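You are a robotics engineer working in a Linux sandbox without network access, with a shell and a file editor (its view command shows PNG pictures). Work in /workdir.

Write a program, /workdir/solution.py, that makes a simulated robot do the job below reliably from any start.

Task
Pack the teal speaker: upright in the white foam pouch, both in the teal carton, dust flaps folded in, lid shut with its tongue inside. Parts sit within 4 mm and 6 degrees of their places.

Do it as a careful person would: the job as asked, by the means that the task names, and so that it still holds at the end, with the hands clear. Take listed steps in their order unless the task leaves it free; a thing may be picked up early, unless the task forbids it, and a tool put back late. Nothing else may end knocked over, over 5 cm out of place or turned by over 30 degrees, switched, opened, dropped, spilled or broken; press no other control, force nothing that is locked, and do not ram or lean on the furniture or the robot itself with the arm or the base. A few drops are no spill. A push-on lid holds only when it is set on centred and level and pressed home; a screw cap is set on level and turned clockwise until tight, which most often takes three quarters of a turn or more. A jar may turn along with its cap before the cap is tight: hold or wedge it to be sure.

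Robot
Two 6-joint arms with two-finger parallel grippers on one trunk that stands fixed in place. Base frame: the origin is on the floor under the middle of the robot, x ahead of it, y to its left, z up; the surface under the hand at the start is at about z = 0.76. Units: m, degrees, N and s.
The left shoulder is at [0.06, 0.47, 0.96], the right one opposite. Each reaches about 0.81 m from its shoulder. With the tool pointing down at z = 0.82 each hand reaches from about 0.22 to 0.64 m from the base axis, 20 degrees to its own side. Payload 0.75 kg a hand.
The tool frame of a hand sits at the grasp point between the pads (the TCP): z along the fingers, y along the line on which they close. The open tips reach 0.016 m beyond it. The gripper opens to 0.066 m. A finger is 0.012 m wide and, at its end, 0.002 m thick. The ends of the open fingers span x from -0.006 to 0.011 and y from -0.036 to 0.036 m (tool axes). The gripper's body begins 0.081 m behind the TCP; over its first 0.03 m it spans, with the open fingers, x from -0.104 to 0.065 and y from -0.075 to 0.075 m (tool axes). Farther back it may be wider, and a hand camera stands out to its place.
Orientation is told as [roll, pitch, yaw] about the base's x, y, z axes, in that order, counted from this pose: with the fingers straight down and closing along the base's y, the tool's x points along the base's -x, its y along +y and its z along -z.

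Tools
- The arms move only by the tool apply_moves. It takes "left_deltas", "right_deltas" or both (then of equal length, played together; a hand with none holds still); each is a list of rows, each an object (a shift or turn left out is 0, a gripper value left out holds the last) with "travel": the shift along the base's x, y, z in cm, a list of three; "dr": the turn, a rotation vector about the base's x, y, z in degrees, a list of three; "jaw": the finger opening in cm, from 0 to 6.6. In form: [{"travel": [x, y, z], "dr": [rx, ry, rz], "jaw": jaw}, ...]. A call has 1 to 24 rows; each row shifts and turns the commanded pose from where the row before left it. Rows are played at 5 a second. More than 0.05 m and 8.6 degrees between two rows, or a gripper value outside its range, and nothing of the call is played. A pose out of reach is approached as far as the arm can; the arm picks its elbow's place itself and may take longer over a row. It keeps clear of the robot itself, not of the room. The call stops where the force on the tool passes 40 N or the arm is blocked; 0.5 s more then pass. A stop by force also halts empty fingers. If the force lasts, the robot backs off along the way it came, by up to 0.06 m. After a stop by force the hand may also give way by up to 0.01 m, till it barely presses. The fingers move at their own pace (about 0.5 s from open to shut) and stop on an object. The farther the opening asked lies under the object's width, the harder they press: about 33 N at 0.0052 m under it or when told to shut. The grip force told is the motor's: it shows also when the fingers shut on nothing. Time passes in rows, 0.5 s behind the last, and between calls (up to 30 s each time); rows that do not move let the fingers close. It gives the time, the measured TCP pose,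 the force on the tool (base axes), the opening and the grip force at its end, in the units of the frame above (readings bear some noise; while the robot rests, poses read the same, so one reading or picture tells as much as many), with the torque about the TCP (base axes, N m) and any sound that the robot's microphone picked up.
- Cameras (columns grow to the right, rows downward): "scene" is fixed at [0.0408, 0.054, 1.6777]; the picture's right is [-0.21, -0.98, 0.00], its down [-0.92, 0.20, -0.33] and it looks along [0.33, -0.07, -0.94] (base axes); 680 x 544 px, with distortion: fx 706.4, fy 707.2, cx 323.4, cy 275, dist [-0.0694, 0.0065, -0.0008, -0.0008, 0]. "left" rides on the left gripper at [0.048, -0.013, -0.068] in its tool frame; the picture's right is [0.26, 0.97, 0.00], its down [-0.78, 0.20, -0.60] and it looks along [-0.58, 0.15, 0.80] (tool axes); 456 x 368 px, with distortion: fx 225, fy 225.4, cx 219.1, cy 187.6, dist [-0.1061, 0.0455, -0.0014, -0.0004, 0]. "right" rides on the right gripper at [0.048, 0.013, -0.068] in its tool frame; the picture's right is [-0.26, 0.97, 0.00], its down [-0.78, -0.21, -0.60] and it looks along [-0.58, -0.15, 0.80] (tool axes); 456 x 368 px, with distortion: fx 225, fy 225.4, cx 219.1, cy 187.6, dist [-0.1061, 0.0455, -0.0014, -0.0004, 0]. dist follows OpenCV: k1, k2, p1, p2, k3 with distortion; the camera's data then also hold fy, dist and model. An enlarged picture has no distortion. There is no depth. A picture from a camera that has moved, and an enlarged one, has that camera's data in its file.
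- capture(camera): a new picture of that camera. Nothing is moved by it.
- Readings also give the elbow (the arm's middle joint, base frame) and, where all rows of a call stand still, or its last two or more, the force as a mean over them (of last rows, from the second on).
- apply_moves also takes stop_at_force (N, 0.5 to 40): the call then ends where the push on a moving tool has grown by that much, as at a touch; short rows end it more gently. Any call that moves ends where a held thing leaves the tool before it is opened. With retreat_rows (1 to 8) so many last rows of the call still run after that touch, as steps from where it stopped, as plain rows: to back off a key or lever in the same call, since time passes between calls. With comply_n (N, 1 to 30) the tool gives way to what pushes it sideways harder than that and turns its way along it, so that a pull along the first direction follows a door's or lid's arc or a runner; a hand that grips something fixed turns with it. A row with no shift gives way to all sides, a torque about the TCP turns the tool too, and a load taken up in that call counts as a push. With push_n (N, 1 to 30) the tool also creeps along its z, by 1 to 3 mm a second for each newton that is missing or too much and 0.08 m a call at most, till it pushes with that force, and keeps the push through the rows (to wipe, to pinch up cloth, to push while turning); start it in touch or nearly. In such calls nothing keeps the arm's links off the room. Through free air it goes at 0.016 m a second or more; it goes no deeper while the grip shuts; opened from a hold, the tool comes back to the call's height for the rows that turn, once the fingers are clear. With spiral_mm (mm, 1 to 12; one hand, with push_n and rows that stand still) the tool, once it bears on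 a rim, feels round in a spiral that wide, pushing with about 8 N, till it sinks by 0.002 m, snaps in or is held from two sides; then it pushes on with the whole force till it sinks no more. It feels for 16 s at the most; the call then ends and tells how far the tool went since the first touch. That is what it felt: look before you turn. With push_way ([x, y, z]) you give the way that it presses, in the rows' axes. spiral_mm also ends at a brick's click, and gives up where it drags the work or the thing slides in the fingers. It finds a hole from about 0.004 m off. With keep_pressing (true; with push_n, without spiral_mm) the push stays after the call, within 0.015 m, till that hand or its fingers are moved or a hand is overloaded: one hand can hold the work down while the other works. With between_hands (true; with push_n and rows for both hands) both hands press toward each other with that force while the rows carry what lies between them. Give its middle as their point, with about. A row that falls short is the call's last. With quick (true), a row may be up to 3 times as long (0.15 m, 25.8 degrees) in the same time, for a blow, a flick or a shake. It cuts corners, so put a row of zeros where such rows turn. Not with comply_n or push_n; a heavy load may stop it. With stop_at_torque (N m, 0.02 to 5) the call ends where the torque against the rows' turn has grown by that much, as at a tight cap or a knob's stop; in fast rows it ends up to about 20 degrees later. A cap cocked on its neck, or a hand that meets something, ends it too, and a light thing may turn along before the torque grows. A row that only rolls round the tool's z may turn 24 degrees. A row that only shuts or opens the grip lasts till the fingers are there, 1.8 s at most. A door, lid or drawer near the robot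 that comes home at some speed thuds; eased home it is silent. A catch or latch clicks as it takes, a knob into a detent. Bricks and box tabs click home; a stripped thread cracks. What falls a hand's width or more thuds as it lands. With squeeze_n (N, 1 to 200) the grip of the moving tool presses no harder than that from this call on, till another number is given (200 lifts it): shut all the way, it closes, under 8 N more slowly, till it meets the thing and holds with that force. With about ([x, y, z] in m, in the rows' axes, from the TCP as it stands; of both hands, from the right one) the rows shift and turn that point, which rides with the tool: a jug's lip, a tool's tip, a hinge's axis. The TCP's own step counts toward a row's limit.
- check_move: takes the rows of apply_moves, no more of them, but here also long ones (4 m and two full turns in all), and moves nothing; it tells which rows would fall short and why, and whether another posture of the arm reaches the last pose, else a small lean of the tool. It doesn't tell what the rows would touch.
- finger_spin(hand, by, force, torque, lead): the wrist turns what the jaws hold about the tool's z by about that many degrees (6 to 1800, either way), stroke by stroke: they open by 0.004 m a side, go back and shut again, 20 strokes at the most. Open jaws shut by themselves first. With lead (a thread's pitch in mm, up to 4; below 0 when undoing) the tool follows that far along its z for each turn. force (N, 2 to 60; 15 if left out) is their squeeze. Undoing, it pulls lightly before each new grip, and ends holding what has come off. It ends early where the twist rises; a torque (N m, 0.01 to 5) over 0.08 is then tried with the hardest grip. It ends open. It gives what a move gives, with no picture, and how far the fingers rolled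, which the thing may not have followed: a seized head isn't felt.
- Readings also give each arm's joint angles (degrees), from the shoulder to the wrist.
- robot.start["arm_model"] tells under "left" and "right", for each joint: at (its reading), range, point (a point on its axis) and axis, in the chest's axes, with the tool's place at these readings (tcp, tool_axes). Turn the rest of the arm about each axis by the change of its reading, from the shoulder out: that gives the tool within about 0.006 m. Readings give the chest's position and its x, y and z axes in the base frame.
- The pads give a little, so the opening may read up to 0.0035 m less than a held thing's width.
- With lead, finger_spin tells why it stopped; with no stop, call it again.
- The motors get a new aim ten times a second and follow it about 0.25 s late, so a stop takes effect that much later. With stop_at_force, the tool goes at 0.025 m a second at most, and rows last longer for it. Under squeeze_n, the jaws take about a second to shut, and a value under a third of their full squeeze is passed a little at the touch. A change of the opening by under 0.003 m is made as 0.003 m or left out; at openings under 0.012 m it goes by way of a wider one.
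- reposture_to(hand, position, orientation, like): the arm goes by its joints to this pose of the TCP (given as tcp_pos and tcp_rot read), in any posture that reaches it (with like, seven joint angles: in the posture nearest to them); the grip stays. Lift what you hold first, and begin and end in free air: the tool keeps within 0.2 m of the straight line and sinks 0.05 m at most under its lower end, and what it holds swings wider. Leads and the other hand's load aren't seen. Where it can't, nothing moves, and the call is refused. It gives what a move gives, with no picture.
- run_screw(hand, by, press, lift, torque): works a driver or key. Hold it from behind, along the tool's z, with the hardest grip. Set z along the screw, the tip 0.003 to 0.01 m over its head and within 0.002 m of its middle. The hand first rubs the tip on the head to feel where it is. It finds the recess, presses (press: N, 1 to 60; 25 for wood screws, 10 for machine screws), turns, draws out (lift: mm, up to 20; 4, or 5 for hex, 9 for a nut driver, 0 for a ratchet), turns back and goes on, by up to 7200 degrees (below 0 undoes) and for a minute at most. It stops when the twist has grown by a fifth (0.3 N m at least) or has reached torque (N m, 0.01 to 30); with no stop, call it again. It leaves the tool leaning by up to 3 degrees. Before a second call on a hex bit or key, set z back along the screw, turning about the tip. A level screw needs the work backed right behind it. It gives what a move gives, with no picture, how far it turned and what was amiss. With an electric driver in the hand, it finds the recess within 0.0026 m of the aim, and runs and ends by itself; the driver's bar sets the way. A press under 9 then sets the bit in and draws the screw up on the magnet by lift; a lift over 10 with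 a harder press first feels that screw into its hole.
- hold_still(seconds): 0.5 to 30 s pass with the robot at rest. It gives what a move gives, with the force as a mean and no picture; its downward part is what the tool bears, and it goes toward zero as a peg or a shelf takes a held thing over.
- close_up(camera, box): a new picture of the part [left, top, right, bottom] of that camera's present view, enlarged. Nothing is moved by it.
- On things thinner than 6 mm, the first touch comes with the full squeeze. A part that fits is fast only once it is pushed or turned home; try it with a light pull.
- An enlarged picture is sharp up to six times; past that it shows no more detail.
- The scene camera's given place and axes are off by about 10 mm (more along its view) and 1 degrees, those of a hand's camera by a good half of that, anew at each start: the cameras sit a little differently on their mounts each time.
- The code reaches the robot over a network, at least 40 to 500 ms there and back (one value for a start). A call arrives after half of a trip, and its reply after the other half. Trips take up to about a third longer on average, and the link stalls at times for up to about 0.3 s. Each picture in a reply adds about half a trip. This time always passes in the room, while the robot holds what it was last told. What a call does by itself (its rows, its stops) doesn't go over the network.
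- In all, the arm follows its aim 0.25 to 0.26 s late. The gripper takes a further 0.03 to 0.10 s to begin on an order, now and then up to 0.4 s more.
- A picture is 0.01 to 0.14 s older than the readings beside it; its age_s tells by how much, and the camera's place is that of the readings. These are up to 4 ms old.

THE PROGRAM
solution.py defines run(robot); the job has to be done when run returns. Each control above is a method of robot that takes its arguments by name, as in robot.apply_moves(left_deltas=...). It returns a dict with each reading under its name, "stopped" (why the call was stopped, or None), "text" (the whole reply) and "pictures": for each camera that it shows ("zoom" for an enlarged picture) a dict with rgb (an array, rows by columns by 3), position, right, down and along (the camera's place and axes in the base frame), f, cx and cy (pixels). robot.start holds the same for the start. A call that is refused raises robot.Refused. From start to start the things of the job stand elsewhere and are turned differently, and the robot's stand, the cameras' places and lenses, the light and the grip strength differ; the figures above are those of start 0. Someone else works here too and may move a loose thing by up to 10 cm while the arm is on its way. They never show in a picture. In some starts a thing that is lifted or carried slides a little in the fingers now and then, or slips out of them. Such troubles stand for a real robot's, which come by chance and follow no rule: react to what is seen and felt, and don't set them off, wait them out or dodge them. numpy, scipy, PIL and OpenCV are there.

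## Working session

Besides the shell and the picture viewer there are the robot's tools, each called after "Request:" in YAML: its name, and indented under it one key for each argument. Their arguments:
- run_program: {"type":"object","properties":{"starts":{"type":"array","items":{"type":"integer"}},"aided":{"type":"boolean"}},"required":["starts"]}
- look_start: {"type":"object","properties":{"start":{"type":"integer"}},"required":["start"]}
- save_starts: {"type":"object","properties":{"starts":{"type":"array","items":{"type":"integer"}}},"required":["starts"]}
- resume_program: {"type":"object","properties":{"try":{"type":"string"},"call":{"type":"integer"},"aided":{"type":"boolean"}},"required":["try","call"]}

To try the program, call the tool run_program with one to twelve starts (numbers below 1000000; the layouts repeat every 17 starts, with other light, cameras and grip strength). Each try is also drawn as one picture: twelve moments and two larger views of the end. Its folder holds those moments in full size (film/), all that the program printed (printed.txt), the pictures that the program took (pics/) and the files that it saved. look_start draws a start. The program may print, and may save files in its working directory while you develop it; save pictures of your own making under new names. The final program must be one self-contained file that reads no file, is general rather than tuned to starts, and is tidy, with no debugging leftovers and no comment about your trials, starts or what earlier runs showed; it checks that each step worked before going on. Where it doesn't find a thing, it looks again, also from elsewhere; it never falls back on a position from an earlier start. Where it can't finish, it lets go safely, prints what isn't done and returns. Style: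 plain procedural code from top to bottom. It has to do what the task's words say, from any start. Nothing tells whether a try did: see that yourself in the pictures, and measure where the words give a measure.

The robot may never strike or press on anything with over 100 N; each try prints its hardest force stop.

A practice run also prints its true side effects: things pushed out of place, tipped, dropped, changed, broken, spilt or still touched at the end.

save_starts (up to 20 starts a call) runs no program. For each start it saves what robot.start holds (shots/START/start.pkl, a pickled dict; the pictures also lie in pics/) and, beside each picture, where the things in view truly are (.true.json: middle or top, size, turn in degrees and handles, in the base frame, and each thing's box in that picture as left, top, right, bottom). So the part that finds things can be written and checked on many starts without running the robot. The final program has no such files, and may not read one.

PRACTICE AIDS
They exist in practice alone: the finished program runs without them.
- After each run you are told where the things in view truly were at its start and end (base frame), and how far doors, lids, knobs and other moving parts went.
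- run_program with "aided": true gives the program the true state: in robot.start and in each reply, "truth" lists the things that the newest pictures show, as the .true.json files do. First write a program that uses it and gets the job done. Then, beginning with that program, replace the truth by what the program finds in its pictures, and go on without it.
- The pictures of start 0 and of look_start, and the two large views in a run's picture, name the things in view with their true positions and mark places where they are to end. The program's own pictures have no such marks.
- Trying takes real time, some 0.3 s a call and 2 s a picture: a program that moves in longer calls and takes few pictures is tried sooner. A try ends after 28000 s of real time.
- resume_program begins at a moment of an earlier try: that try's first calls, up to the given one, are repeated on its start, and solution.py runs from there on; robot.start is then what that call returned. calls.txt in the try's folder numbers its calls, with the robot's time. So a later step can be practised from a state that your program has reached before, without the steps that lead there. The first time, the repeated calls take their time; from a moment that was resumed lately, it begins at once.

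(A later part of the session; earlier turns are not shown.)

```bash
cd /workdir; cat src/a_base.py src/d_arm.py
```

```text
"""Pack the teal speaker into the foam pouch and the teal carton, and shut the carton.

The things are found by fitting their outlines to pictures. Each hand calibrates itself
from its own camera before it touches anything, and every step is checked by a new look.
Poses are 4x4 matrices, lengths are in metres and angles in radians.
"""
import itertools

import cv2
import numpy as np
from numpy.linalg import inv, norm
from scipy.optimize import least_squares
from scipy.spatial.transform import Rotation

DEG = np.pi / 180
TABLE = 0.76


class Trouble(Exception):
    """A step did not go as meant; the job goes on from a new look at the bench."""


# ---------------------------------------------------------------- geometry

def rx(a):
    c, s = np.cos(a), np.sin(a)
    return np.array([[1, 0, 0], [0, c, -s], [0, s, c]])


def ry(a):
    c, s = np.cos(a), np.sin(a)
    return np.array([[c, 0, s], [0, 1, 0], [-s, 0, c]])


def rz(a):
    c, s = np.cos(a), np.sin(a)
    return np.array([[c, -s, 0], [s, c, 0], [0, 0, 1]])


def frame(R=np.eye(3), p=(0, 0, 0)):
    T = np.eye(4)
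    T[:3, :3], T[:3, 3] = R, p
    return T


def shift(x=0, y=0, z=0):
    return frame(p=(x, y, z))


def apply(T, points):
    return np.asarray(points) @ T[:3, :3].T + T[:3, 3]


def unit(v):
    return v / np.maximum(norm(v, axis=-1, keepdims=True), 1e-12)


def turn(vector):
    return Rotation.from_rotvec(vector).as_matrix()


def from_six(x):
    return frame(turn(x[3:]), x[:3])


def to_six(T):
    return np.r_[T[:3, 3], Rotation.from_matrix(T[:3, :3]).as_rotvec()]


def blend(A, B, u):
    step = to_six(inv(A) @ B)
    return A @ from_six(u * step)


def yaw_of(T):
    return np.arctan2(T[1, 0] - T[0, 1], T[0, 0] + T[1, 1])


def tilt_of(T):
    return np.arccos(np.clip(T[2, 2], -1, 1))


def levelled(T, height):
    """The pose stood upright about the point at that height on its axis."""
    return frame(rz(yaw_of(T)), apply(T, [0, 0, height]) - [0, 0, height])


# ---------------------------------------------------------------- arms
# The joints' readings are off by constant angles ('offset'), and the camera sits off its
# given place ('mount'). Both are found from pictures. 'hand' poses are true ones.

DOWN = np.diag([-1.0, 1.0, -1.0])
TOOL_AXES = ry(-np.pi / 2) @ DOWN
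PLAY = np.array([0.30, 0.80, 0.42, 0.09, 0.12, 0.26]) * DEG    # half the friction's dead band
LOWEST = np.array([-170, -100, 26, -170, 15, -171]) * DEG
HIGHEST = np.array([170, 66, 165, 170, 122, 171]) * DEG
EASY_ELBOW = 45 * DEG                                           # a straighter arm is unsteady
OVER_ALL = 0.21                                                 # a height over all things


def forward(arm, q):
    upper, fore, tool, crank = arm['links']
    R = rz(q[0]) @ ry(q[1] + q[2] - np.pi / 2)
    wrist = arm['shoulder'] + (rz(q[0]) @ ry(q[1] + crank))[:, 2] * upper + R[:, 0] * fore
    R = R @ rx(q[3]) @ ry(q[4]) @ rx(q[5]) @ TOOL_AXES
    return frame(R, wrist + tool * R[:, 2])


def inverse(arm, T):
    """The joint angles for a tool pose; out of reach, the arm comes out stretched."""
    upper, fore, tool, crank = arm['links']
    w = T[:3, 3] - tool * T[:3, 2] - arm['shoulder']
    d = min(norm(w), upper + fore - 1e-6)
    waist = np.arctan2(w[1], w[0])
    lift = np.arctan2(norm(w[:2]), w[2]) - np.arccos((upper**2 + d * d - fore**2) / (2 * upper * d)) - crank
    elbow = np.arccos((d * d - upper**2 - fore**2) / (2 * upper * fore)) + crank
    M = (rz(waist) @ ry(lift + elbow - np.pi / 2)).T @ T[:3, :3] @ TOOL_AXES.T
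    return np.array([waist, lift, elbow, np.arctan2(M[1, 0], -M[2, 0]), np.arccos(np.clip(M[0, 0], -1, 1)),
                     np.arctan2(M[0, 1], M[0, 2])])


def tool_read(reply, side):
    R = Rotation.from_euler('xyz', reply[side + '_tcp_rot'], degrees=True).as_matrix()
    return frame(R @ DOWN, reply[side + '_tcp_pos'])


def new_arm(robot, side):
    model, chest = robot.start['arm_model'][side], np.array(robot.start['chest position'])
    shoulder, elbow, wrist = (np.array(model['point'][i]) for i in (1, 3, 5))
    crank = np.arctan2(norm((elbow - shoulder)[:2]) * np.sign((elbow - shoulder)[:2] @ (wrist - shoulder)[:2]),
                       (elbow - shoulder)[2]) - model['at'][1] * DEG
    tool, lens = tool_read(robot.start, side), robot.start['pictures'][side]
    given = inv(tool) @ camera_of(lens)
    arm = dict(robot=robot, side=side, shoulder=np.round(chest + shoulder, 3), lens=lens,
               links=(norm(elbow - shoulder), norm(wrist - elbow), norm(model['tcp'] - wrist), crank),
               given=given, mount=given, offset=np.zeros(6), trim=np.eye(4), views=[], ready=False, held=None,
               brightest=0, aim=tool, sag=np.zeros(6), gap=robot.start[side + '_grip_width'])
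    arm['q'] = inverse(arm, tool)
    return arm


def hand(arm, q=None):
    return forward(arm, (arm['q'] if q is None else q) + arm['offset']) @ arm['trim']


def joints_for(arm, H):
    return inverse(arm, H @ inv(arm['trim'])) - arm['offset']


def reaches(arm, H, spare=0):
    q = joints_for(arm, H)
    return bool((q > LOWEST + spare).all() and (q < HIGHEST - spare).all())


def drive(arm, path, jaw=None, touching=False, rest=0, **options):
    """Play a path of joint angles, then so many rows of rest.

    The command leads each moving joint by its friction, and by the sag that earlier moves showed.
    """
    side, start = arm['side'], arm['q']
    rows, aim, expected, way = [], arm['aim'], start, np.zeros(6)
    for q in path:
        gone = q - expected
        way = np.sign(gone) * ((np.abs(gone) > 0.05 * DEG) | (gone * way > 0))
        last, aim, expected = aim, forward(arm, q + arm['sag'] + way * PLAY), expected + np.abs(way) * gone
        step = to_six(inv(last) @ aim)
        count = int(max(norm(step[:3]) / 0.048, norm(step[3:]) / (8.4 * DEG))) + 1
        travel, spin = last[:3, :3] @ step[:3] * 100 / count, last[:3, :3] @ step[3:] / DEG / count
        rows += [dict(travel=travel.tolist(), dr=spin.tolist()) for _ in range(count)]
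    rows += [{} for _ in range(rest if rows else max(rest, 1))]
    if jaw is not None:
        rows[0]['jaw'] = jaw * 100
    for first in range(0, len(rows), 24):
        reply = arm['robot'].apply_moves(**{side + '_deltas': rows[first:first + 24]}, **options)
        if reply['stopped']:
            break
    tool = tool_read(reply, side)
    arm.update(q=inverse(arm, tool), gap=reply[side + '_grip_width'], aim=tool if reply['stopped'] else aim)
    if reply['stopped']:
        if 'left the tool' in reply['stopped']:
            forget_load(arm)
        raise Trouble('the %s arm was stopped: %s' % (side, reply['stopped']))
    if not touching:
        trust = np.interp(np.abs(expected - start).max(), [2 * DEG, 20 * DEG], [0.5, 0.9])
        arm['sag'] = np.clip(arm['sag'] + trust * (expected - arm['q']), -3 * DEG, 3 * DEG)
    return reply


def forget_load(arm):
    if arm['held'] and arm['held']['name'] == 'pouch':
        reshape(arm['held'], FIRST_FORM['pouch'])
    arm['held'] = None


def nudge(arm, step, rows=1, rest=1):
    """Shift the command a little; unlike a new aim, this cannot overshoot."""
    deltas = [dict(travel=(step * 100 / rows).tolist())] * rows + [{}] * rest
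    reply = arm['robot'].apply_moves(**{arm['side'] + '_deltas': deltas})
    arm.update(q=inverse(arm, tool_read(reply, arm['side'])), aim=shift(*step) @ arm['aim'])


def eased(count):
    """Shares of a way that begin and end gently."""
    speed = np.minimum(1, np.minimum(np.arange(1, count + 3), np.arange(count + 2, 0, -1)) / 3)
    return np.cumsum(speed) / speed.sum()


def line_to(arm, H, step, start=None):
    """Joint angles along a straight line to the pose H, with the wrist kept within its range."""
    qa = arm['q'] if start is None else joints_for(arm, start)
    qb = joints_for(arm, H)
    A, B = hand(arm, np.r_[qa[:5], 0]), hand(arm, np.r_[qb[:5], 0])
    length = max(norm(B[:3, 3] - A[:3, 3]) / step, np.abs(qb - qa).max() / (250 * DEG * step))
    path = []
    for u in eased(int(length) + 1) if length > 0.05 else ():
        spin = (1 - u) * qa[5] + u * qb[5]
        q = joints_for(arm, blend(A, B, u))
        path.append(np.r_[q[:5], spin + q[5]])
    return path


def move(arm, poses, step=0.03, **options):
    """Go in straight lines through some poses."""
    path = []
    for start, H in zip([None, *poses], poses):
        path += line_to(arm, H, step, start)
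    return drive(arm, path, **options)


def settle(arm, H, point, within=0.0008, below=0.005):
    """Correct by the readings till that point of the hand is in its place.

    Small misses are left to the wrist, whose joints have the least friction.
    """
    for _ in range(6):
        now = hand(arm)
        miss, twist = apply(H, point) - apply(now, point), yaw_of(H @ inv(now))
        wrist = apply(now, [0, 0, -arm['links'][2]])
        lever = apply(now, point) - wrist
        swing = turn(np.cross(lever, miss * [1, 1, 0]) / (lever @ lever) - twist * unit(lever))
        goal = frame(swing, wrist) @ frame(p=-wrist) @ now
        if not -0.0025 < miss[2] < below or tilt_of(H @ inv(goal)) > 1.2 * DEG:
            goal = shift(z=-np.clip(miss[2], 0, below) * (miss[2] < below)) @ H
        elif norm(miss[:2]) < within and abs(twist) < 0.5 * DEG:
            break
        drive(arm, [joints_for(arm, goal)], rest=1)


def set_jaw(arm, gap, **options):
    return drive(arm, [], jaw=gap, touching=True, rest=2, **options)


def leaned(arm, H, point, most, elbow=LOWEST[2]):
    """The pose leaned about a point of the hand till the elbow is bent that far, or None."""
    pivot = apply(H, point)
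    axis = unit(np.cross(pivot - arm['shoulder'], [0, 0, 1]))
    for lean in np.linspace(0, most, int(most / (1.5 * DEG)) + 2):
        pose = frame(turn(lean * axis), pivot) @ frame(p=-pivot) @ H
        if joints_for(arm, pose)[2] > elbow:
            return pose if reaches(arm, pose) else None
    return None


def within_reach(arm, H, point, most):
    """The pose, leaned by a share of the allowed angle for a steady arm, or by all of it for reach."""
    for share, elbow in ((0.5, EASY_ELBOW), (0.7, 35 * DEG), (1, LOWEST[2])):
        pose = leaned(arm, H, point, share * most, elbow)
        if pose is not None:
            return pose
    raise Trouble('the %s arm does not reach its work' % arm['side'])


def lowest_point(arm):
    """The foot of what the hand holds, or else its fingertips."""
    return arm['hold'][:3, 3] if arm['held'] else TIP


def lifted(arm, H, height):
    """The pose raised till its lowest point is that high over the bench."""
    point = lowest_point(arm)
    H = shift(z=max(0, TABLE + height - apply(H, point)[2])) @ H
    pose = leaned(arm, H, point, 40 * DEG, 32 * DEG)
    return H if pose is None else pose


def drawn_back(arm, distance):
    """The hand's pose drawn back along its fingers."""
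    return lifted(arm, hand(arm) @ shift(z=-distance), 0)


def park(arm):
    """Take the hand out of the way and out of the scene camera's view of the work."""
    H = frame(DOWN, [0.30, 0.50 * np.sign(arm['shoulder'][1]), 1.05])
    if norm(hand(arm)[:3, 3] - H[:3, 3]) > 0.03:
        low = apply(hand(arm), lowest_point(arm))[2] < TABLE + OVER_ALL - 0.02
        back = drawn_back(arm, 0.06 * (low and not arm['held']))
        move(arm, [back, lifted(arm, back, OVER_ALL), H], step=0.025 if arm['held'] else 0.045)
```

```bash
cd /workdir; cat src/b_shapes.py src/c_vision.py
```

```text
# ---------------------------------------------------------------- shapes
# A mesh has vertices V, triangles F, their colours C and edges E (two vertices, two
# triangles). A thing's frame lies in the middle of its foot, with x along its length.
# Its 'form' holds what can change in its shape: the carton's folds, the foam's width.

NOTHING, DARK, SHADE, TEAL, WHITE = range(5)
HEIGHT = {'speaker': 0.085, 'pouch': 0.090, 'carton': 0.117}
HALF_SIZE = {'speaker': (0.0435, 0.026), 'pouch': (0.0504, 0.031), 'carton': (0.0565, 0.035)}
FLAP_HINGE, FLAP_LENGTH = (0.0555, 0.116), 0.038
LID_HINGE, LID_LENGTH, TONGUE_LENGTH = (-0.034, 0.118), 0.0667, 0.016
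FLAPS, LID, TONGUE = (0, 1), 2, 3                    # the folds: flap at +x, flap at -x, lid, tongue
OPEN_FOLDS = np.array([132, 132, 141, 100]) * DEG
LATER_FOLDS = np.array([[42, 42, 141, 100], [42, 42, 100, 35], [10, 10, 28, 40], [0, 0, 0, 88]]) * DEG
TIP = np.array([0.0036, 0, 0.016])                   # middle of the fingertips, tool axes
WIDE = 0.066
FLIPS = (np.eye(4), frame(rz(np.pi)))


def loft(loops, colours, T=np.eye(4)):
    """A closed mesh through loops of points; colours are: first cap, each band, last cap."""
    n, last = len(loops[0]), (len(loops) - 1) * len(loops[0])
    faces = [(0, i + 1, i, colours[0]) for i in range(1, n - 1)]
    faces += [(last, last + i, last + i + 1, colours[-1]) for i in range(1, n - 1)]
    for k, i in itertools.product(range(len(loops) - 1), range(n)):
        a, b = k * n + i, k * n + (i + 1) % n
        faces += [(a, b, b + n, colours[k + 1]), (a, b + n, a + n, colours[k + 1])]
    V, F, C = apply(T, np.concatenate(loops)), np.array(faces)[:, :3], np.array(faces)[:, 3]
    if np.linalg.det(V[F]).sum() < 0:
        F = F[:, ::-1]
    sides = {}
    for f, corners in enumerate(F):
        for i in range(3):
            sides.setdefault(tuple(sorted((corners[i], corners[i - 1]))), []).append(f)
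    return dict(V=V, F=F, C=C, E=np.array([ends + tuple(f) for ends, f in sides.items()]))


def join(meshes):
    nv = np.cumsum([0] + [len(m['V']) for m in meshes])
    nf = np.cumsum([0] + [len(m['F']) for m in meshes])
    return dict(V=np.concatenate([m['V'] for m in meshes]),
                C=np.concatenate([m['C'] for m in meshes]),
                F=np.concatenate([m['F'] + v for m, v in zip(meshes, nv)]),
                E=np.concatenate([m['E'] + [v, v, f, f] for m, v, f in zip(meshes, nv, nf)]))


def moved(mesh, T):
    return dict(mesh, V=apply(T, mesh['V']))


def rect(x0, x1, y0, y1):
    return [(x0, y0), (x1, y0), (x1, y1), (x0, y1)]


def rounded(a, b, r, z, n=4):
    return [(sx * (a - r) + r * np.cos(u + k * np.pi / 2), sy * (b - r) + r * np.sin(u + k * np.pi / 2), z)
            for k, (sx, sy) in enumerate([(1, 1), (-1, 1), (-1, -1), (1, -1)])
            for u in np.linspace(0, np.pi / 2, n)]


def slab(outline, z0, z1, colours, T=np.eye(4)):
    return loft([[(x, y, z) for x, y in outline] for z in (z0, z1)], colours, T)


def speaker_mesh(form=()):
    a, b, h, r = HALF_SIZE['speaker'][0], 0.0252, HEIGHT['speaker'], 0.0062
    levels = [(r - r * np.sin(u), r - r * np.cos(u)) for u in np.linspace(0.12, np.pi / 2, 4)]
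    levels += [(inset, h - z) for inset, z in levels[::-1]]
    body = loft([rounded(a - i, b - i, r - i, z) for i, z in levels], [TEAL] * 9)
    grille = loft([rounded(0.0392, 0.0378, 0.004, y, 3) for y in (0.023, 0.0268)], [DARK] * 3,
                  frame(rx(np.pi / 2), [0, 0, 0.042]))
    knob = slab([(0.0104 * np.cos(u) - 0.0121, 0.0104 * np.sin(u)) for u in np.arange(16) * np.pi / 8],
                h, 0.0953, [DARK] * 3)
    key = slab(rect(0.0098, 0.0254, -0.0058, 0.0058), h, 0.0867, [DARK] * 3)
    return join([body, grille, knob, key])


def pouch_mesh(form):
    (a, b), h, r, w = HALF_SIZE['pouch'], HEIGHT['pouch'], 0.0077, 0.0031
    return loft([rounded(a, b, r, 0), rounded(a, b, r, h), rounded(a - w, b - w, r - w, h),
                 rounded(a - w, b - w, r - w, w)], [WHITE, WHITE, WHITE, SHADE, SHADE], np.diag([1, *form, 1, 1]))


def carton_mesh(folds):
    """The carton with its flaps, lid and tongue; a lowered lid darkens what is under it."""
    (a, b), h, w, band, up = HALF_SIZE['carton'], HEIGHT['carton'], 0.0015, 0.096, rx(np.pi / 2)
    shade, teal, white = (SHADE, TEAL, WHITE) if folds[LID] > 60 * DEG else (DARK, DARK, DARK)
    flaps, body = [], [slab(rect(-a, a, -b, b), 0, w, [DARK, DARK, shade])]
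    for end, fold in zip((1, -1), folds):
        wall = frame(rz((end + 1) * np.pi / 2) @ up)
        body.append(slab(rect(-a, a, 0, band), b - w, b, [shade, SHADE, WHITE], wall))
        body.append(slab(rect(-a, a, band, h), b - w, b, [shade, SHADE, TEAL], wall))
        body.append(slab(rect(-b, b, 0, FLAP_HINGE[1]), a - w, a + 1e-5, [shade, TEAL, TEAL],
                         frame(rz(end * np.pi / 2) @ up)))
        flap = [(0, -0.033), (-end * FLAP_LENGTH, -0.0297), (-end * FLAP_LENGTH, 0.020), (0, 0.0335)]
        flaps.append(slab(flap, -w / 2, w / 2, [white, white, teal],
                          frame(ry(end * fold), [end * FLAP_HINGE[0], 0, FLAP_HINGE[1]])))
    hinge = frame(rx(folds[LID]), [0, *LID_HINGE])
    lid = slab(rect(-a, a, 0, LID_LENGTH - w / 2), -w / 2, w / 2, [white, WHITE, TEAL], hinge)
    half = [(0.0545, 0), (0.0545, TONGUE_LENGTH / 2), (0.048, TONGUE_LENGTH)]
    tongue = slab(half + [(-x, y) for x, y in half[::-1]], -w / 2, w / 2, [white, WHITE, WHITE],
                  hinge @ frame(rx(-folds[TONGUE]), [0, LID_LENGTH, 0]))
    return join([*body, *flaps, lid, tongue])


def fingers_mesh(form):
    sections = [(0.016, rect(-0.0014, 0.0086, -0.0002, 0.0016)),
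                (-0.038, rect(-0.0222, 0.018, 0.0059, 0.0291)),
                (-0.060, rect(-0.030, 0.026, 0.008, 0.032))]
    return join([loft([[(x, side * (form[0] / 2 + y), z) for x, y in outline] for z, outline in sections],
                      [DARK] * 4) for side in (1, -1)])


BUILD = {'speaker': speaker_mesh, 'pouch': pouch_mesh, 'carton': carton_mesh}
FIRST_FORM = {'speaker': np.zeros(0), 'pouch': np.ones(1), 'carton': OPEN_FOLDS}


# ---------------------------------------------------------------- vision
# Poses and meshes in this part are in the camera's frame.

def camera_of(pic):
    x = unit(np.asarray(pic['right']))
    z = unit(pic['along'] - x * (x @ pic['along']))
    return frame(np.stack([x, np.cross(z, x), z], 1), pic['position'])


def pixels(pic, P):
    z = np.maximum(P[..., 2], 1e-3)
    x, y = P[..., 0] / z, P[..., 1] / z
    if 'dist' in pic:
        k1, k2, p1, p2, k3 = pic['dist']
        r2 = np.minimum(x * x + y * y, 3)
        g = 1 + r2 * (k1 + r2 * (k2 + r2 * k3))
        x, y = (x * g + 2 * p1 * x * y + p2 * (r2 + 2 * x * x),
                y * g + p1 * (r2 + 2 * y * y) + 2 * p2 * x * y)
    return np.stack([pic['f'] * x + pic['cx'], pic.get('fy', pic['f']) * y + pic['cy']], -1)


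def in_view(pic, uv, margin=4):
    return ((uv > margin) & (uv < np.array(pic['rgb'].shape[1::-1]) - 1 - margin)).all(-1)


def channels(pic):
    """Whiteness, tealness and log brightness of a picture."""
    if 'channels' not in pic:
        rgb = cv2.GaussianBlur(pic['rgb'].astype(np.float32), (0, 0), 0.8) / 255
        teal = np.clip(rgb[..., 1:].min(2) - rgb[..., 0], 0, 1) * 1.6
        pic['channels'] = np.stack([rgb.min(2), teal, np.log(rgb.mean(2) + 0.1)], -1)
    return pic['channels']


def sample(image, uv):
    rows = np.float32(uv).reshape(-1, uv.shape[-2], 2)
    values = [cv2.remap(image, part, None, cv2.INTER_LINEAR, borderMode=cv2.BORDER_REPLICATE)
              for part in np.array_split(rows, 1 + len(rows) // 30000)]
    return np.concatenate(values).reshape(uv.shape[:-1] + image.shape[2:])


def first_hit(mesh, rays):
    """How far along each ray the mesh is met (in ray lengths), its colour there and the triangle."""
    corners = mesh['V'][mesh['F']]
    volume = np.linalg.det(corners)
    front = volume < 0
    corners = corners[front]
    a, b, c = (np.float32(rays) @ np.float32(np.cross(corners[:, i], corners[:, i - 1]).T) for i in range(3))
    nearness = np.where((a >= 0) & (b >= 0) & (c >= 0), (a + b + c) / -volume[front], 0)
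    best, face = nearness.max(1), np.flatnonzero(front)[nearness.argmax(1)]
    return 1 / np.maximum(best, 1e-6), np.where(best > 0, mesh['C'][face], NOTHING), face


def pick_rows(table, keep):
    return {key: column[keep] for key, column in table.items()}


def outline(mesh, T, others=(), step=0.003):
    """The visible edge points P of a mesh at pose T, in the mesh's own frame.

    Each lies at the share u between two vertices. The normal N points from the colour 'low' to
    the colour 'high'.
    """
    mesh = moved(mesh, T)
    V, E, C = mesh['V'], mesh['E'], mesh['C']
    front = np.linalg.det(V[mesh['F']]) < 0
    one, two = front[E[:, 2]], front[E[:, 3]]
    E = E[(one != two) | (one & two & (C[E[:, 2]] != C[E[:, 3]]))]
    start, span = V[E[:, 0]], V[E[:, 1]] - V[E[:, 0]]
    count = np.round(norm(np.cross(unit(start), span), axis=1) / step + 0.15).astype(int)
    k = np.repeat(np.arange(len(E)), count)
    u = (np.concatenate([np.arange(n) for n in count]) + 0.5) / count[k]
    P = start[k] + u[:, None] * span[k]
    N = unit(np.cross(P, span[k]))
    rays = np.concatenate([P + 0.0006 * N, P - 0.0006 * N, P])
    depth, (a, b, _), face = (column.reshape(3, -1) for column in first_hit(join([mesh, *others]), rays))
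    hidden = (1 - depth) * norm(P, axis=1)
    keep = (a != b) & (hidden[2] < 0.003) & ((hidden < 0.008) | (face < len(C))).all(0) & (P[:, 2] > 0.02)
    N = np.where((a > b)[:, None], N, -N)
    return pick_rows(dict(P=apply(inv(T), P), N=N @ T[:3, :3], high=np.maximum(a, b), low=np.minimum(a, b),
                          ends=E[k, :2], u=u[:, None]), keep)


def is_strong(edges):
    """Which edge points have a bright colour against a dark one, or teal against any."""
    high, low = edges['high'], edges['low']
    return (high == TEAL) | (low == TEAL) | ((high > DARK) & (low <= DARK))


def contrast(edges, rise):
    """The rise across each edge point in the channels that tell its two colours apart."""
    high, low = edges['high'][:, None], edges['low'][:, None]
    return np.select([high == TEAL, low == TEAL, high == DARK],
                     [rise[..., 1], rise[..., 0] - rise[..., 1], np.abs(rise[..., 2])], rise[..., 0])


def on_screen(pic, T, edges):
    P = apply(T, edges['P'])
    uv = pixels(pic, P)
    along = unit(pixels(pic, P + 1e-4 * np.cross(unit(P), edges['N'] @ T[:3, :3].T)) - uv)
    return uv, np.stack([along[:, 1], -along[:, 0]], 1)


def match_edges(pic, T, edges, reach):
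    """For each edge point, the picture's edge within reach pixels: its place, normal and weight."""
    uv, n = on_screen(pic, T, edges)
    each = np.arange(len(uv))
    s = np.arange(-int(reach) - 3.0, int(reach) + 4)
    line = uv[:, None] + s[None, :, None] * n[:, None]
    profile = sum(sample(channels(pic), line + k * (n[:, None, ::-1] * [1, -1])) for k in (-1.5, 0, 1.5)) / 3
    rise = contrast(edges, profile[:, 2:] - profile[:, :-2])
    peak = (rise[:, 1:-1] >= rise[:, 2:]) & (rise[:, 1:-1] >= rise[:, :-2])
    j = (peak * np.minimum(rise[:, 1:-1], 0.25 + 0.1 * rise[:, 1:-1]) * np.exp(-0.7 * (s[2:-2] / reach) ** 2)).argmax(1)
    a, b, c = (rise[each, j + k] for k in range(3))
    offset = s[j + 2] + np.clip(0.5 * (a - c) / np.minimum(a - 2 * b + c, -1e-6), -0.5, 0.5)
    weight = np.clip((b - 0.015) / 0.08, 0, 1) * peak[each, j] * in_view(pic, uv)
    weight *= np.where((edges['high'] == WHITE) & (edges['low'] == SHADE), 0.5, 1)
    return uv + offset[:, None] * n, n, weight


def fit(pic, build, T, form, others, spread, reach=0.008, use=None):
    """Refine a pose and a form by the picture's edges; spread tells how far each may change.

    Returns both, and the share of the visible outline that the picture bears out.
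    """
    middle = frame(p=build(form)['V'].mean(0))
    before, after, x = T @ middle, inv(middle), np.r_[np.zeros(6), form]
    start, prior = x, np.diag(np.asarray(spread) ** -2.0)
    scale = pic['f'] / norm(before[:3, 3])
    for width in np.geomspace(reach, 0.0008, 7):
        width = max(width * scale, 2.5)
        mesh = build(form)
        edges = outline(mesh, T, others)
        edges = pick_rows(edges, use(edges) if use else edges['high'] > DARK)
        if len(edges['P']) < 10:
            return T, form, 0
        goal, n, weight = match_edges(pic, T, edges, width)
        bends = np.zeros((*edges['P'].shape, len(form)))
        for k, change in enumerate(np.eye(len(form))):
            slope = ((build(form + 1e-4 * change)['V'] - mesh['V']) / 1e-4)[edges['ends']]
            bends[..., k] = slope[:, 0] + edges['u'] * (slope[:, 1] - slope[:, 0])

        def miss(x):
            P = apply(before @ from_six(x[:6]) @ after, edges['P'] + bends @ (x[6:] - form))
            return ((pixels(pic, P) - goal) * n).sum(1)

        for part in (0.6, 0.4, 0.3, 0.25):
            r = miss(x)
            J = np.stack([miss(x + 1e-5 * v) - r for v in np.eye(len(x))], 1) / 1e-5
            w = weight / (1 + (r / (part * width)) ** 2) ** 2 / (0.6 * width) ** 2
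            x = x - np.linalg.solve(J.T @ (J * w[:, None]) + prior, J.T @ (w * r) + prior @ (x - start))
        good = (np.abs(miss(x)) < max(1.5, 0.0008 * scale)) & (weight > 0.2)
        T, form = before @ from_six(x[:6]) @ after, x[6:]
    counted = in_view(pic, goal) & (True if use else is_strong(edges))
    return T, form, (good & counted).sum() / max(counted.sum(), 30)


def support(pic, mesh, T, others, shifts):
    """How well the picture shows each strong edge point in view, from -1 to 1, for each shift."""
    edges = outline(mesh, T, others, step=0.006)
    edges = pick_rows(edges, is_strong(edges))
    if len(edges['P']) < 4:
        return np.zeros((1, len(shifts)))
    across = on_screen(pic, T, edges)[1][:, None] * max(1.5, 0.0025 * pic['f'] / norm(T[:3, 3]))
    uv = pixels(pic, apply(T, edges['P'])[:, None] + shifts)
    rise = sample(channels(pic), uv + across) - sample(channels(pic), uv - across)
    return np.clip(contrast(edges, rise) / 0.25, -1, 1) * in_view(pic, uv)


def search(pic, mesh, T, shifts, yaws, others=()):
    """The best of some shifts and turns about the pose T, as (score, pose)."""
    found = []
    for yaw in yaws:
        score = support(pic, mesh, T @ frame(rz(yaw)), others, shifts @ T[:3, :3].T).mean(0)
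        found.append((score.max(), T @ frame(rz(yaw), shifts[score.argmax()])))
    return max(found, key=lambda entry: entry[0])


def search_folds(pic, T, folds, others):
    """Try all angles of each of the carton's folds in turn for the best match of teal and white."""
    rays = apply(T, [0, -0.02, HEIGHT['carton']]) + grid(0.12, 0.003) @ rz(0.3)
    rays = rays[in_view(pic, pixels(pic, rays))]
    white, teal, _ = sample(channels(pic), pixels(pic, rays)[None])[0].T
    gain = {TEAL: np.clip((teal - 0.6 * white - 0.1) / 0.1, -1, 1), WHITE: np.clip((white - 0.35) / 0.1, -1, 1)}
    behind, colour_behind, _ = first_hit(join(others), rays)

    def score(trial):
        depth, colour, _ = first_hit(moved(carton_mesh(trial), T), rays)
        colour = np.where(depth < behind, colour, colour_behind)
        return sum(gain[c][colour == c].sum() for c in gain) - 20 * min(norm(trial - folds), 0.5)

    for part in (LID, *FLAPS, TONGUE, LID):
        trials = np.tile(folds, (33, 1))
        trials[:, part] = np.linspace(0, OPEN_FOLDS[part] + 12 * DEG, len(trials))
        folds = max([folds, *trials], key=score)
    return folds


def grid(span, step, axes=2):
    line = np.arange(-span, span + step / 2, step)
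    return np.stack(np.meshgrid(line, line, line if axes == 3 else 0), -1).reshape(-1, 3)


def enlarge(robot, name, lens, points, margin=6):
    """An enlarged picture round some points, or None if they are out of the camera's view."""
    size = np.array(lens['rgb'].shape[1::-1])
    uv = pixels(lens, points)
    low, high = np.maximum(uv.min(0) - margin, 0), np.minimum(uv.max(0) + margin, size)
    if (high - low).min() < 20:
        return None
    return robot.close_up(camera=name, box=[int(v) for v in (*low, *high)])['pictures']['zoom']


def padded(mesh, pad):
    """The corners of a box round the mesh."""
    return np.array(list(itertools.product(*zip(mesh['V'].min(0) - pad, mesh['V'].max(0) + pad))))
```

```bash
cd /workdir; cat src/e_look.py src/g_carry.py
```

```text
# ---------------------------------------------------------------- finding the things

MAT_DEPTH = 0.28
FREE = [0.03] * 3 + [0.1] * 3                        # how far a fit may shift and turn a pose
STANDING = [0.03, 0.03, 0.0005, 0.002, 0.002, 0.1]
FORM_SPREAD = {'speaker': [], 'pouch': [1e-4], 'carton': [0.05] * 4}


def new_things():
    things = {name: dict(name=name, pose=None, touches=0, carried=0, contents=[]) for name in BUILD}
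    for name, thing in things.items():
        reshape(thing, FIRST_FORM[name])
    return things


def reshape(thing, form):
    """Give a thing its form, its mesh and points along its edges to keep clear of."""
    mesh = BUILD[thing['name']](form)
    ends = mesh['V'][mesh['E'][:, :2]]
    points = np.concatenate([ends[:, 0] + u * (ends[:, 1] - ends[:, 0]) for u in np.linspace(0, 1, 12)])
    points = points[np.unique(np.round(points / 0.008), axis=0, return_index=True)[1]]
    thing.update(form=np.array(form), mesh=mesh, points=points)


def meshes_of(things, view, but=()):
    """The meshes of the things with a known place, as seen from a camera at that pose."""
    return [moved(thing['mesh'], inv(view) @ thing['pose']) for thing in things.values()
            if thing['pose'] is not None and thing['name'] not in but]


def find_on_bench(pic, view, thing):
    """Search a picture of the bench for a thing; returns its pose or None."""
    name, top = thing['name'], HEIGHT[thing['name']]
    white, teal = channels(pic)[..., 0] > 0.3, channels(pic)[..., 1] > 0.3
    share = cv2.blur(np.float32(teal if name == 'speaker' else white | teal), (25, 25))
    shifts, loaded = grid(0.04, 0.004), name == 'carton' and thing['contents']
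    for form in [thing['form'], *LATER_FOLDS] if loaded else [thing['form']]:
        yaws = np.arange(0, 180 if name == 'pouch' else 360, 6) * DEG
        if loaded and form[LID] < 120 * DEG:
            yaws = np.arange(-72, 73, 6) * DEG
        mesh, found = BUILD[name](form), []
        for x, y in itertools.product(np.arange(0.25, 0.66, 0.08), np.arange(-0.32, 0.33, 0.08)):
            T = inv(view) @ shift(x, y, TABLE)
            uv = pixels(pic, apply(T, shifts + [0, 0, top]))
            likely = (sample(share, uv[None])[0] > 0.3) & in_view(pic, uv)
            if likely.any():
                found.append(search(pic, mesh, T, shifts[likely], yaws))
        fits = [fit(pic, BUILD[name], T, form, (), [0.03] * 5 + [0.2] + FORM_SPREAD[name])
                for _, T in sorted(found, key=lambda entry: -entry[0])[:8]]
        T, _, quality = max(fits, key=lambda entry: entry[2], default=(None, None, 0))
        if quality > 0.74 and tilt_of(view @ T) < 10 * DEG:
            reshape(thing, form)
            ray = apply(view @ T, [0, 0, top]) - view[:3, 3]
            place = view[:3, 3] + ray * (TABLE + top - view[2, 3]) / ray[2]
            return frame(rz(yaw_of(view @ T)), place - [0, 0, top])
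    return None


def find_by_hand(arms, thing):
    """Search the bench for a thing from several places with the hands' cameras."""
    for arm in arms:
        park(arm)
    for arm, aside in itertools.product(arms, (0.18, 0.03)):
        R = ry(5 * DEG) @ DOWN
        H = leaned(arm, frame(R, [0.30, aside * np.sign(arm['shoulder'][1]), TABLE + 0.30]), TIP, 30 * DEG)
        if H is not None and not arm['held']:
            move(arm, [H], step=0.045, jaw=WIDE)
            pic = arm['robot'].capture(camera=arm['side'])['pictures'][arm['side']]
            pose = find_on_bench(pic, hand(arm) @ arm['mount'], thing)
            park(arm)
            if pose is not None:
                return pose
    raise Trouble('the %s is not in sight' % thing['name'])


def work_area(pic, things):
    """The corners of the patch of the black mat from its near edge to the farthest of the things.

    The near edge may be hidden or dark, so it is reckoned from the far one, where the green bench begins.
    """
    feet = np.concatenate([apply(thing['pose'], rounded(*HALF_SIZE[name], 0, 0)) for name, thing in things.items()])
    low, high = feet.min(0)[:2], feet.max(0)[:2]
    x, y = np.meshgrid(np.arange(0.45, low[0] + MAT_DEPTH + 0.04, 0.002), np.arange(-0.25, 0.25, 0.004))
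    points = apply(inv(camera_of(pic)), np.stack([x, y, np.full_like(x, TABLE)], -1))
    rgb = np.log(sample(np.float32(pic['rgb']), pixels(pic, points)) + 8)
    step = np.float32([[-1] * 8 + [0] * 3 + [1] * 8]) / 8
    greener = np.median(cv2.filter2D(np.clip(rgb[..., 1] - rgb[..., 0], -0.4, 0.4), -1, step), axis=0)
    if greener.max() > 0.08:
        low[0] = min(low[0], x[0, greener.argmax()] - MAT_DEPTH)
    return np.array([low - [0, 0.02], high + [0, 0.02]])


def find_fingers(arm):
    """Find where the camera sits on the hand from the outline of the open fingers.

    They are as dark as the mat, so each pixel is taken from the brightest of all pictures so far.
    """
    form, T = np.array([arm['gap']]), inv(arm['given'])
    pic = arm['robot'].close_up(camera=arm['side'], box=[0, 0, *arm['lens']['rgb'].shape[1::-1]])['pictures']['zoom']
    arm['brightest'] = np.maximum(arm['brightest'], pic['rgb'])
    pic = dict(pic, rgb=arm['brightest'])

    def near_tips(edges):
        return edges['P'][:, 2] > -0.025

    edges = outline(fingers_mesh(form), T, step=0.002)
    edges = pick_rows(edges, near_tips(edges))
    smooth = cv2.GaussianBlur(channels(pic)[..., 2], (0, 0), 1.2)
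    slopes = np.stack([cv2.Sobel(smooth, cv2.CV_32F, 1, 0), cv2.Sobel(smooth, cv2.CV_32F, 0, 1)], -1) / 4
    shifts, scores = grid(0.018, 0.001, axes=3), []
    for some in np.array_split(shifts, 20):
        slope = sample(slopes, pixels(pic, apply(T, edges['P'])[None] + some[:, None]))
        darker = np.maximum(-(slope * on_screen(pic, T, edges)[1]).sum(-1), 0)
        scores.append(np.minimum(darker * (darker / (norm(slope, axis=-1) + 1e-6)) ** 4, 0.06).mean(1))
    T = frame(p=shifts[np.concatenate(scores).argmax()]) @ T
    arm['mount'] = inv(fit(pic, fingers_mesh, T, form, (), [0.01] * 3 + [0.006] * 3 + [1e-6], 0.0015, near_tips)[0])


def calibrate(arm):
    """Find the joints' offsets: things stand upright on the bench and stay put between views."""
    def misses(x):
        trim, out, last = from_six(x[6:]), [x / np.repeat([1.5 * DEG, 0.001, 0.5 * DEG], [6, 3, 3])], {}
        for key, q, seen in arm['views']:
            T = forward(arm, q + x[:6]) @ trim @ arm['mount'] @ seen
            noise = 0.6 * DEG if key[0] == 'carton' else 0.3 * DEG
            out += [T[:2, 2] / noise, [(T[2, 3] - TABLE - HEIGHT[key[0]]) / 0.003]]
            if key in last:
                out.append(to_six(inv(last[key]) @ T)[[0, 1, 2, 5]] / [0.0005, 0.0005, 0.001, 0.2 * DEG])
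            last[key] = T
        return np.concatenate(out)

    x = np.r_[arm['offset'], to_six(arm['trim'])]
    for scale in (8, 1.5):
        x = least_squares(misses, x, loss='cauchy', f_scale=scale, x_scale=0.01, max_nfev=15).x
    arm['offset'], arm['trim'] = x[:6], from_six(x[6:])


def hand_picture(arm, points):
    """An enlarged picture from the hand's camera round some points in the base frame."""
    if arm['held']:
        points = np.r_[points, apply(hand(arm) @ arm['hold'], padded(arm['held']['mesh'], 0.008))]
    pic = enlarge(arm['robot'], arm['side'], arm['lens'], apply(inv(hand(arm) @ arm['mount']), points))
    if pic is None:
        raise Trouble('the %s hand does not see its work' % arm['side'])
    arm['q'] = inverse(arm, camera_of(pic) @ inv(arm['given']))
    return pic, hand(arm) @ arm['mount']


def in_hand(arm):
    """The meshes of the fingers and of what they hold, in the camera's frame."""
    meshes = [fingers_mesh([arm['gap']])]
    if arm['held']:
        meshes.append(moved(arm['held']['mesh'], arm['hold']))
    return [moved(mesh, inv(arm['mount'])) for mesh in meshes]


def check_load(arm):
    if arm['held'] and arm['held']['name'] != 'carton' and arm['gap'] < 0.03:
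        name = arm['held']['name']
        forget_load(arm)
        raise Trouble('the %s is not in the fingers' % name)


def measure_hold(arm, things, pic):
    """See how the load sits in the fingers, where it may have slid or swung; False if it is not made out.

    The empty pouch gives too much to be measured, and the carton is held too near.
    """
    check_load(arm)
    thing = arm['held']
    if thing['name'] == 'carton' or thing['name'] == 'pouch' and not thing['contents']:
        return True
    others = in_hand(arm)[:1] + meshes_of(things, hand(arm) @ arm['mount'])
    spread = [0.01] * 3 + [0.05] * 3 + [0.03] * len(thing['form'])
    for slide, swing in ((0, 0), (0.008, 0), (0, 12), (0, -12), (0, 25), (0, -25)):
        start = frame(ry(swing * DEG), TIP) @ frame(p=-TIP) @ arm['hold'] @ shift(z=-slide)
        T, form, quality = fit(pic, BUILD[thing['name']], inv(arm['mount']) @ start, thing['form'], others, spread, 0.006)
        if quality > 0.6:
            arm['hold'] = arm['mount'] @ T
            reshape(thing, form)
            return True
    return False


def look(arm, things, name, doubt=0.015, spread=STANDING, needed=True, least=0.62):
    """Measure a standing thing with the hand's camera; doubt is how far off it may be.

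    Returns the picture and the thing's pose in the camera's frame.
    """
    thing, top = things[name], HEIGHT[name]
    for doubt in (doubt, 0.07) if needed else (doubt,):
        pic, view = hand_picture(arm, apply(thing['pose'], padded(thing['mesh'], doubt)))
        if arm['held'] and not measure_hold(arm, things, pic):
            raise Trouble('the %s has moved in the fingers' % arm['held']['name'])
        others, form = in_hand(arm) + meshes_of(things, view, but=[name]), thing['form']
        yaws = np.linspace(-1, 1, 7) * min(300 * doubt, 15) * DEG
        T = search(pic, thing['mesh'], inv(view) @ thing['pose'], grid(doubt, 0.002), yaws, others)[1]
        if name == 'carton':
            if needed and thing['contents']:
                form = search_folds(pic, T, form, others + [moved(mesh, T) for mesh in thing['contents']])
            form = np.where(np.abs(form - OPEN_FOLDS) < 10 * DEG, OPEN_FOLDS, form)
        T, form, quality = fit(pic, BUILD[name], T, form, others, spread + FORM_SPREAD[name], min(doubt, 0.008))
        if quality > least and tilt_of(view @ T) < 10 * DEG:
            break
    else:
        if needed:
            raise Trouble('the %s is not where it was seen before' % name)
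        return pic, None
    if spread is FREE and quality > 0.8 and len(arm['views']) < 14:
        arm['views'].append(((name, thing['touches']), arm['q'], T @ shift(z=top)))
        calibrate(arm)
    thing['pose'] = levelled(hand(arm) @ arm['mount'] @ T, top)
    reshape(thing, form)
    return pic, T


def bearing(arm, point):
    return np.arctan2(point[1] - arm['shoulder'][1], point[0] - arm['shoulder'][0])


def viewpoint(arm, thing, yaw, distance, lean=0):
    """A pose from which the hand's camera sees a thing's top past the fingertips, or None."""
    target = apply(thing['pose'], [0, 0, HEIGHT[thing['name']]])
    sight = distance * unit(np.array([-0.25, 0, 1])) + arm['mount'][:3, 3]
    sight += np.array([-0.03, 0, 0.04]) * (thing['name'] == 'carton')
    for lean in np.arange(lean, 50 * DEG, 3 * DEG):
        R = turn(-lean * rz(bearing(arm, target))[:, 1]) @ rz(yaw) @ DOWN
        H = frame(R, target - R @ sight)
        H = shift(z=max(0, TABLE + OVER_ALL + 0.03 * np.sin(lean) - apply(H, TIP)[2])) @ H
        if reaches(arm, H, spare=8 * DEG):
            return H
    return None


def view_from_above(arm, things, name, yaw=None, doubt=0.02):
    """Move the empty hand over a thing, turned to about that yaw, and look at it."""
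    thing = things[name]
    yaw = yaw_of(hand(arm) @ frame(DOWN)) if yaw is None else yaw
    for yaw in (yaw, bearing(arm, thing['pose'][:3, 3])):
        H = viewpoint(arm, thing, yaw, 0.19)
        if H is not None:
            move(arm, [lifted(arm, hand(arm), OVER_ALL), H], step=0.04, jaw=WIDE, squeeze_n=200)
            whole = name == 'pouch' or name == 'carton' and thing['form'][:3].min() > 120 * DEG
            return look(arm, things, name, doubt, FREE if whole else STANDING)
    raise Trouble('the %s arm cannot look at the %s' % (arm['side'], name))


def get_ready(arm, things, name):
    """Calibrate an arm by looking at a thing from several sides."""
    find_fingers(arm)
    for swing, distance, lean in ((0, 0.23, 8), (-80, 0.19, 0), (-20, 0.27, 28), (80, 0.19, 0), (20, 0.18, 0)):
        yaw = bearing(arm, things[name]['pose'][:3, 3]) + swing * DEG
        H = viewpoint(arm, things[name], yaw, distance, lean * DEG)
        if H is not None:
            move(arm, [H], step=0.04)
            if len(arm['views']) < 3:
                find_fingers(arm)
            look(arm, things, name, 0.025 if arm['views'] else 0.06, FREE)
    arm['ready'] = True


# ---------------------------------------------------------------- picking and placing

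CARRY_HEIGHTS = (0.11, 0.135, 0.16, 0.19)
SEAT = 0.004                                                         # the height of a container's floor
OPENING = {'speaker': WIDE, 'pouch': WIDE, 'carton': 0.026}
LIFT = {'speaker': 0.02, 'pouch': 0.02, 'carton': 0.006}             # over the free bench
RELEASE = {'speaker': 0.057, 'pouch': WIDE, 'carton': 0.020}


def travel(arm, things, H, heights, **options):
    """Go to the pose H at the lowest of some heights that clears the things."""
    points = obstacles(things)
    for height in heights:
        via = [lifted(arm, hand(arm), height), lifted(arm, H, height)]
        if all(room_for(arm, points, hand(arm, q)) > 0.01 for q in line_to(arm, via[1], 0.015, via[0])):
            break
    move(arm, [*via, H], step=0.025 if arm['held'] else 0.035, **options)


def lower(arm, above, H, point):
    """Go down from one pose to another; if something is in the way, come back and return False."""
    now, sag = hand(arm), arm['sag']
    goal = frame((now @ inv(above))[:3, :3], apply(H, point)) @ frame(p=-apply(H, point)) @ H
    for _ in range(2):
        move(arm, [goal], step=0.012)
        if apply(hand(arm), point)[2] < apply(H, point)[2] + 0.006:
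            return True
    arm['sag'] = sag
    move(arm, [now])
    return False


def pick(arm, things, name, hold):
    """Take a thing so that it has the pose 'hold' in the hand."""
    thing, entry = things[name], GRIP_DEPTH[name] + 0.006

    def over(rise, lean):
        return within_reach(arm, shift(z=rise) @ thing['pose'] @ inv(hold), TIP, lean * DEG)

    for _ in range(4):
        view_from_above(arm, things, name, yaw_of(thing['pose'] @ inv(hold) @ frame(DOWN)), doubt=0.03)
        if room(obstacles(things, but=[name]), over(0, 8), HAND_BOXES) < 0.001:
            raise Trouble('there is no room for the hand round the %s' % name)
        seen = thing['pose']
        move(arm, [over(entry + 0.015, 16)], jaw=OPENING[name])
        look(arm, things, name, doubt=0.008, needed=name != 'carton')
        if norm((thing['pose'] - seen)[:2, 3]) > 0.008:
            continue
        above = over(entry, 10)
        move(arm, [above], step=0.015)
        settle(arm, above, TIP, within=0.0007 if name == 'pouch' else 0.002)
        if lower(arm, above, over(0, 8), TIP):
            break
    else:
        raise Trouble('the fingers do not get round the %s' % name)
    settle(arm, over(0, 8), TIP, within=0.003 if name == 'carton' else 0.0013, below=0.004)
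    set_jaw(arm, 0, squeeze_n=25 if name == 'speaker' or thing['contents'] else 3 if name == 'pouch' else 12)
    arm.update(held=thing, hold=inv(hand(arm)) @ thing['pose'], origin=thing['pose'])
    thing.update(pose=None, touches=thing['touches'] + 1)
    if name == 'pouch' and thing['contents']:
        reshape(thing, [0.92])
    move(arm, [lifted(arm, hand(arm), LIFT[name])], step=0.012)
    check_load(arm)


def let_go(arm):
    """Open the fingers a little and rise; returns the load's last pose."""
    name, pose = arm['held']['name'], hand(arm) @ arm['hold']
    set_jaw(arm, RELEASE[name])
    forget_load(arm)
    move(arm, [lifted(arm, hand(arm), apply(hand(arm), TIP)[2] - TABLE + 0.04)], step=0.015)
    return pose


def load_at(arm, pose, lean):
    return within_reach(arm, pose @ inv(arm['hold']), arm['hold'][:3, 3], lean * DEG)


def set_down(arm, things, place):
    """Stand the load on the bench."""
    thing, lift = arm['held'], LIFT[arm['held']['name']]
    travel(arm, things, load_at(arm, shift(z=lift) @ place, 10), (lift, *CARRY_HEIGHTS))
    measure_hold(arm, things, hand_picture(arm, np.zeros((0, 3)))[0])
    move(arm, [load_at(arm, shift(z=-0.0015) @ place, 3)], step=0.008, touching=True)
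    pose = let_go(arm)
    thing.update(pose=frame(rz(yaw_of(pose)), [*pose[:2, 3], TABLE]), carried=thing['carried'] + 1)
    view_from_above(arm, things, thing['name'])


def side_view(arm, things, container, H):
    """The pose beside H from which the camera best fixes a container's place past the load, and how firmly."""
    thing, points, found = things[container], obstacles(things), [(-np.inf, 0, H)]
    for aside, back, height in itertools.product((-0.115, -0.085, 0.085, 0.115), (-0.035, -0.005, 0.025),
                                                 (0.11, 0.15, 0.19)):
        V = lifted(arm, frame(p=H[:3, :2] @ [back, aside] * [1, 1, 0]) @ H, height)
        if reaches(arm, V) and room_for(arm, points, V) > 0.012:
            T = inv(V @ arm['mount']) @ thing['pose']
            edges = outline(thing['mesh'], T, in_hand(arm), step=0.005)
            seen = is_strong(edges) & in_view(arm['lens'], pixels(arm['lens'], apply(T, edges['P'])), 12)
            rows = np.c_[edges['N'][:, :2], np.cross(edges['P'], edges['N'])[:, 2] / 0.03][seen]
            firmness = np.sqrt(abs(np.linalg.eigvalsh(rows.T @ rows)[0]))
            found.append((firmness - tilt_of(V @ inv(H)) / (15 * DEG) - 8 * height, firmness, V))
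    return max(found, key=lambda entry: entry[0])[1:]


def put_into(arm, things, container):
    """Lower the load into a container till the fingertips are at the rim, and let it go."""
    thing, target, rim = arm['held'], things[container], HEIGHT[container]
    place = way_into([arm], things, thing['name'], container)[3]
    if place is None:
        raise Trouble('the %s arm does not reach the %s' % (arm['side'], container))
    flip = inv(target['pose']) @ place

    def at(height, lean):
        return load_at(arm, target['pose'] @ flip @ shift(z=height), lean)

    def deepest():
        tips = apply(inv(arm['hold']), TIP + [(-0.005, 0, 0), (0.005, 0, 0)])
        return at(rim + 0.004 - tips[:, 2].min(), 3)

    firmness, beside = side_view(arm, things, container, at(rim + 0.018, 15))
    if firmness > 2:
        travel(arm, things, beside, CARRY_HEIGHTS)
        look(arm, things, container, doubt=0.006)
    travel(arm, things, at(rim + 0.018, 15), CARRY_HEIGHTS)
    for _ in range(3):
        if not measure_hold(arm, things, hand_picture(arm, np.zeros((0, 3)))[0]):
            raise Trouble('the %s has moved in the fingers' % thing['name'])
        foot, above = arm['hold'][:3, 3], at(rim + 0.008, 8)
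        move(arm, [above])
        settle(arm, above, foot, within=0.0012)
        if lower(arm, above, at(rim - 0.012, 6), foot):
            break
    else:
        raise Trouble('the %s does not enter the %s' % (thing['name'], container))
    target['touches'] += 1
    if not lower(arm, at(rim - 0.012, 6), shift(z=0.004) @ deepest(), foot):
        raise Trouble('the %s sticks in the %s' % (thing['name'], container))
    look(arm, things, container, doubt=0.004, needed=False)
    settle(arm, deepest(), arm['hold'][:3, 3], within=0.001)
    let_go(arm)
    if not is_seated(arm, things, thing['name'], container):
        raise Trouble('the %s is not seen in the %s' % (thing['name'], container))


def is_seated(arm, things, name, container):
    """See by the speaker's top whether a thing sits in its container; if so, it is a part of that from now on."""
    thing, target = things[name], things[container]
    thing['pose'] = None
    pic, T = view_from_above(arm, things, container)
    wrap = [moved(thing['mesh'], shift(z=SEAT))] if name == 'pouch' else []
    others = in_hand(arm) + [moved(mesh, T) for mesh in (target['mesh'], *wrap)]
    meant = shift(z=SEAT * (1 + len(wrap)))

    def top(edges):
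        return is_strong(edges) & (edges['P'][:, 2] > HEIGHT['speaker'] - 0.008)

    U, _, quality = max((fit(pic, speaker_mesh, T @ meant @ flip, np.zeros(0), others, [0.01] * 3 + [0.03] * 3, 0.006, top)
                         for flip in FLIPS), key=lambda entry: entry[2])
    seat = inv(T) @ U
    if quality < 0.5 or abs(seat[2, 3] - meant[2, 3]) > 0.008:
        return False
    target['contents'] = [moved(speaker_mesh(), seat), *wrap]
    del things[name]
    return True
```

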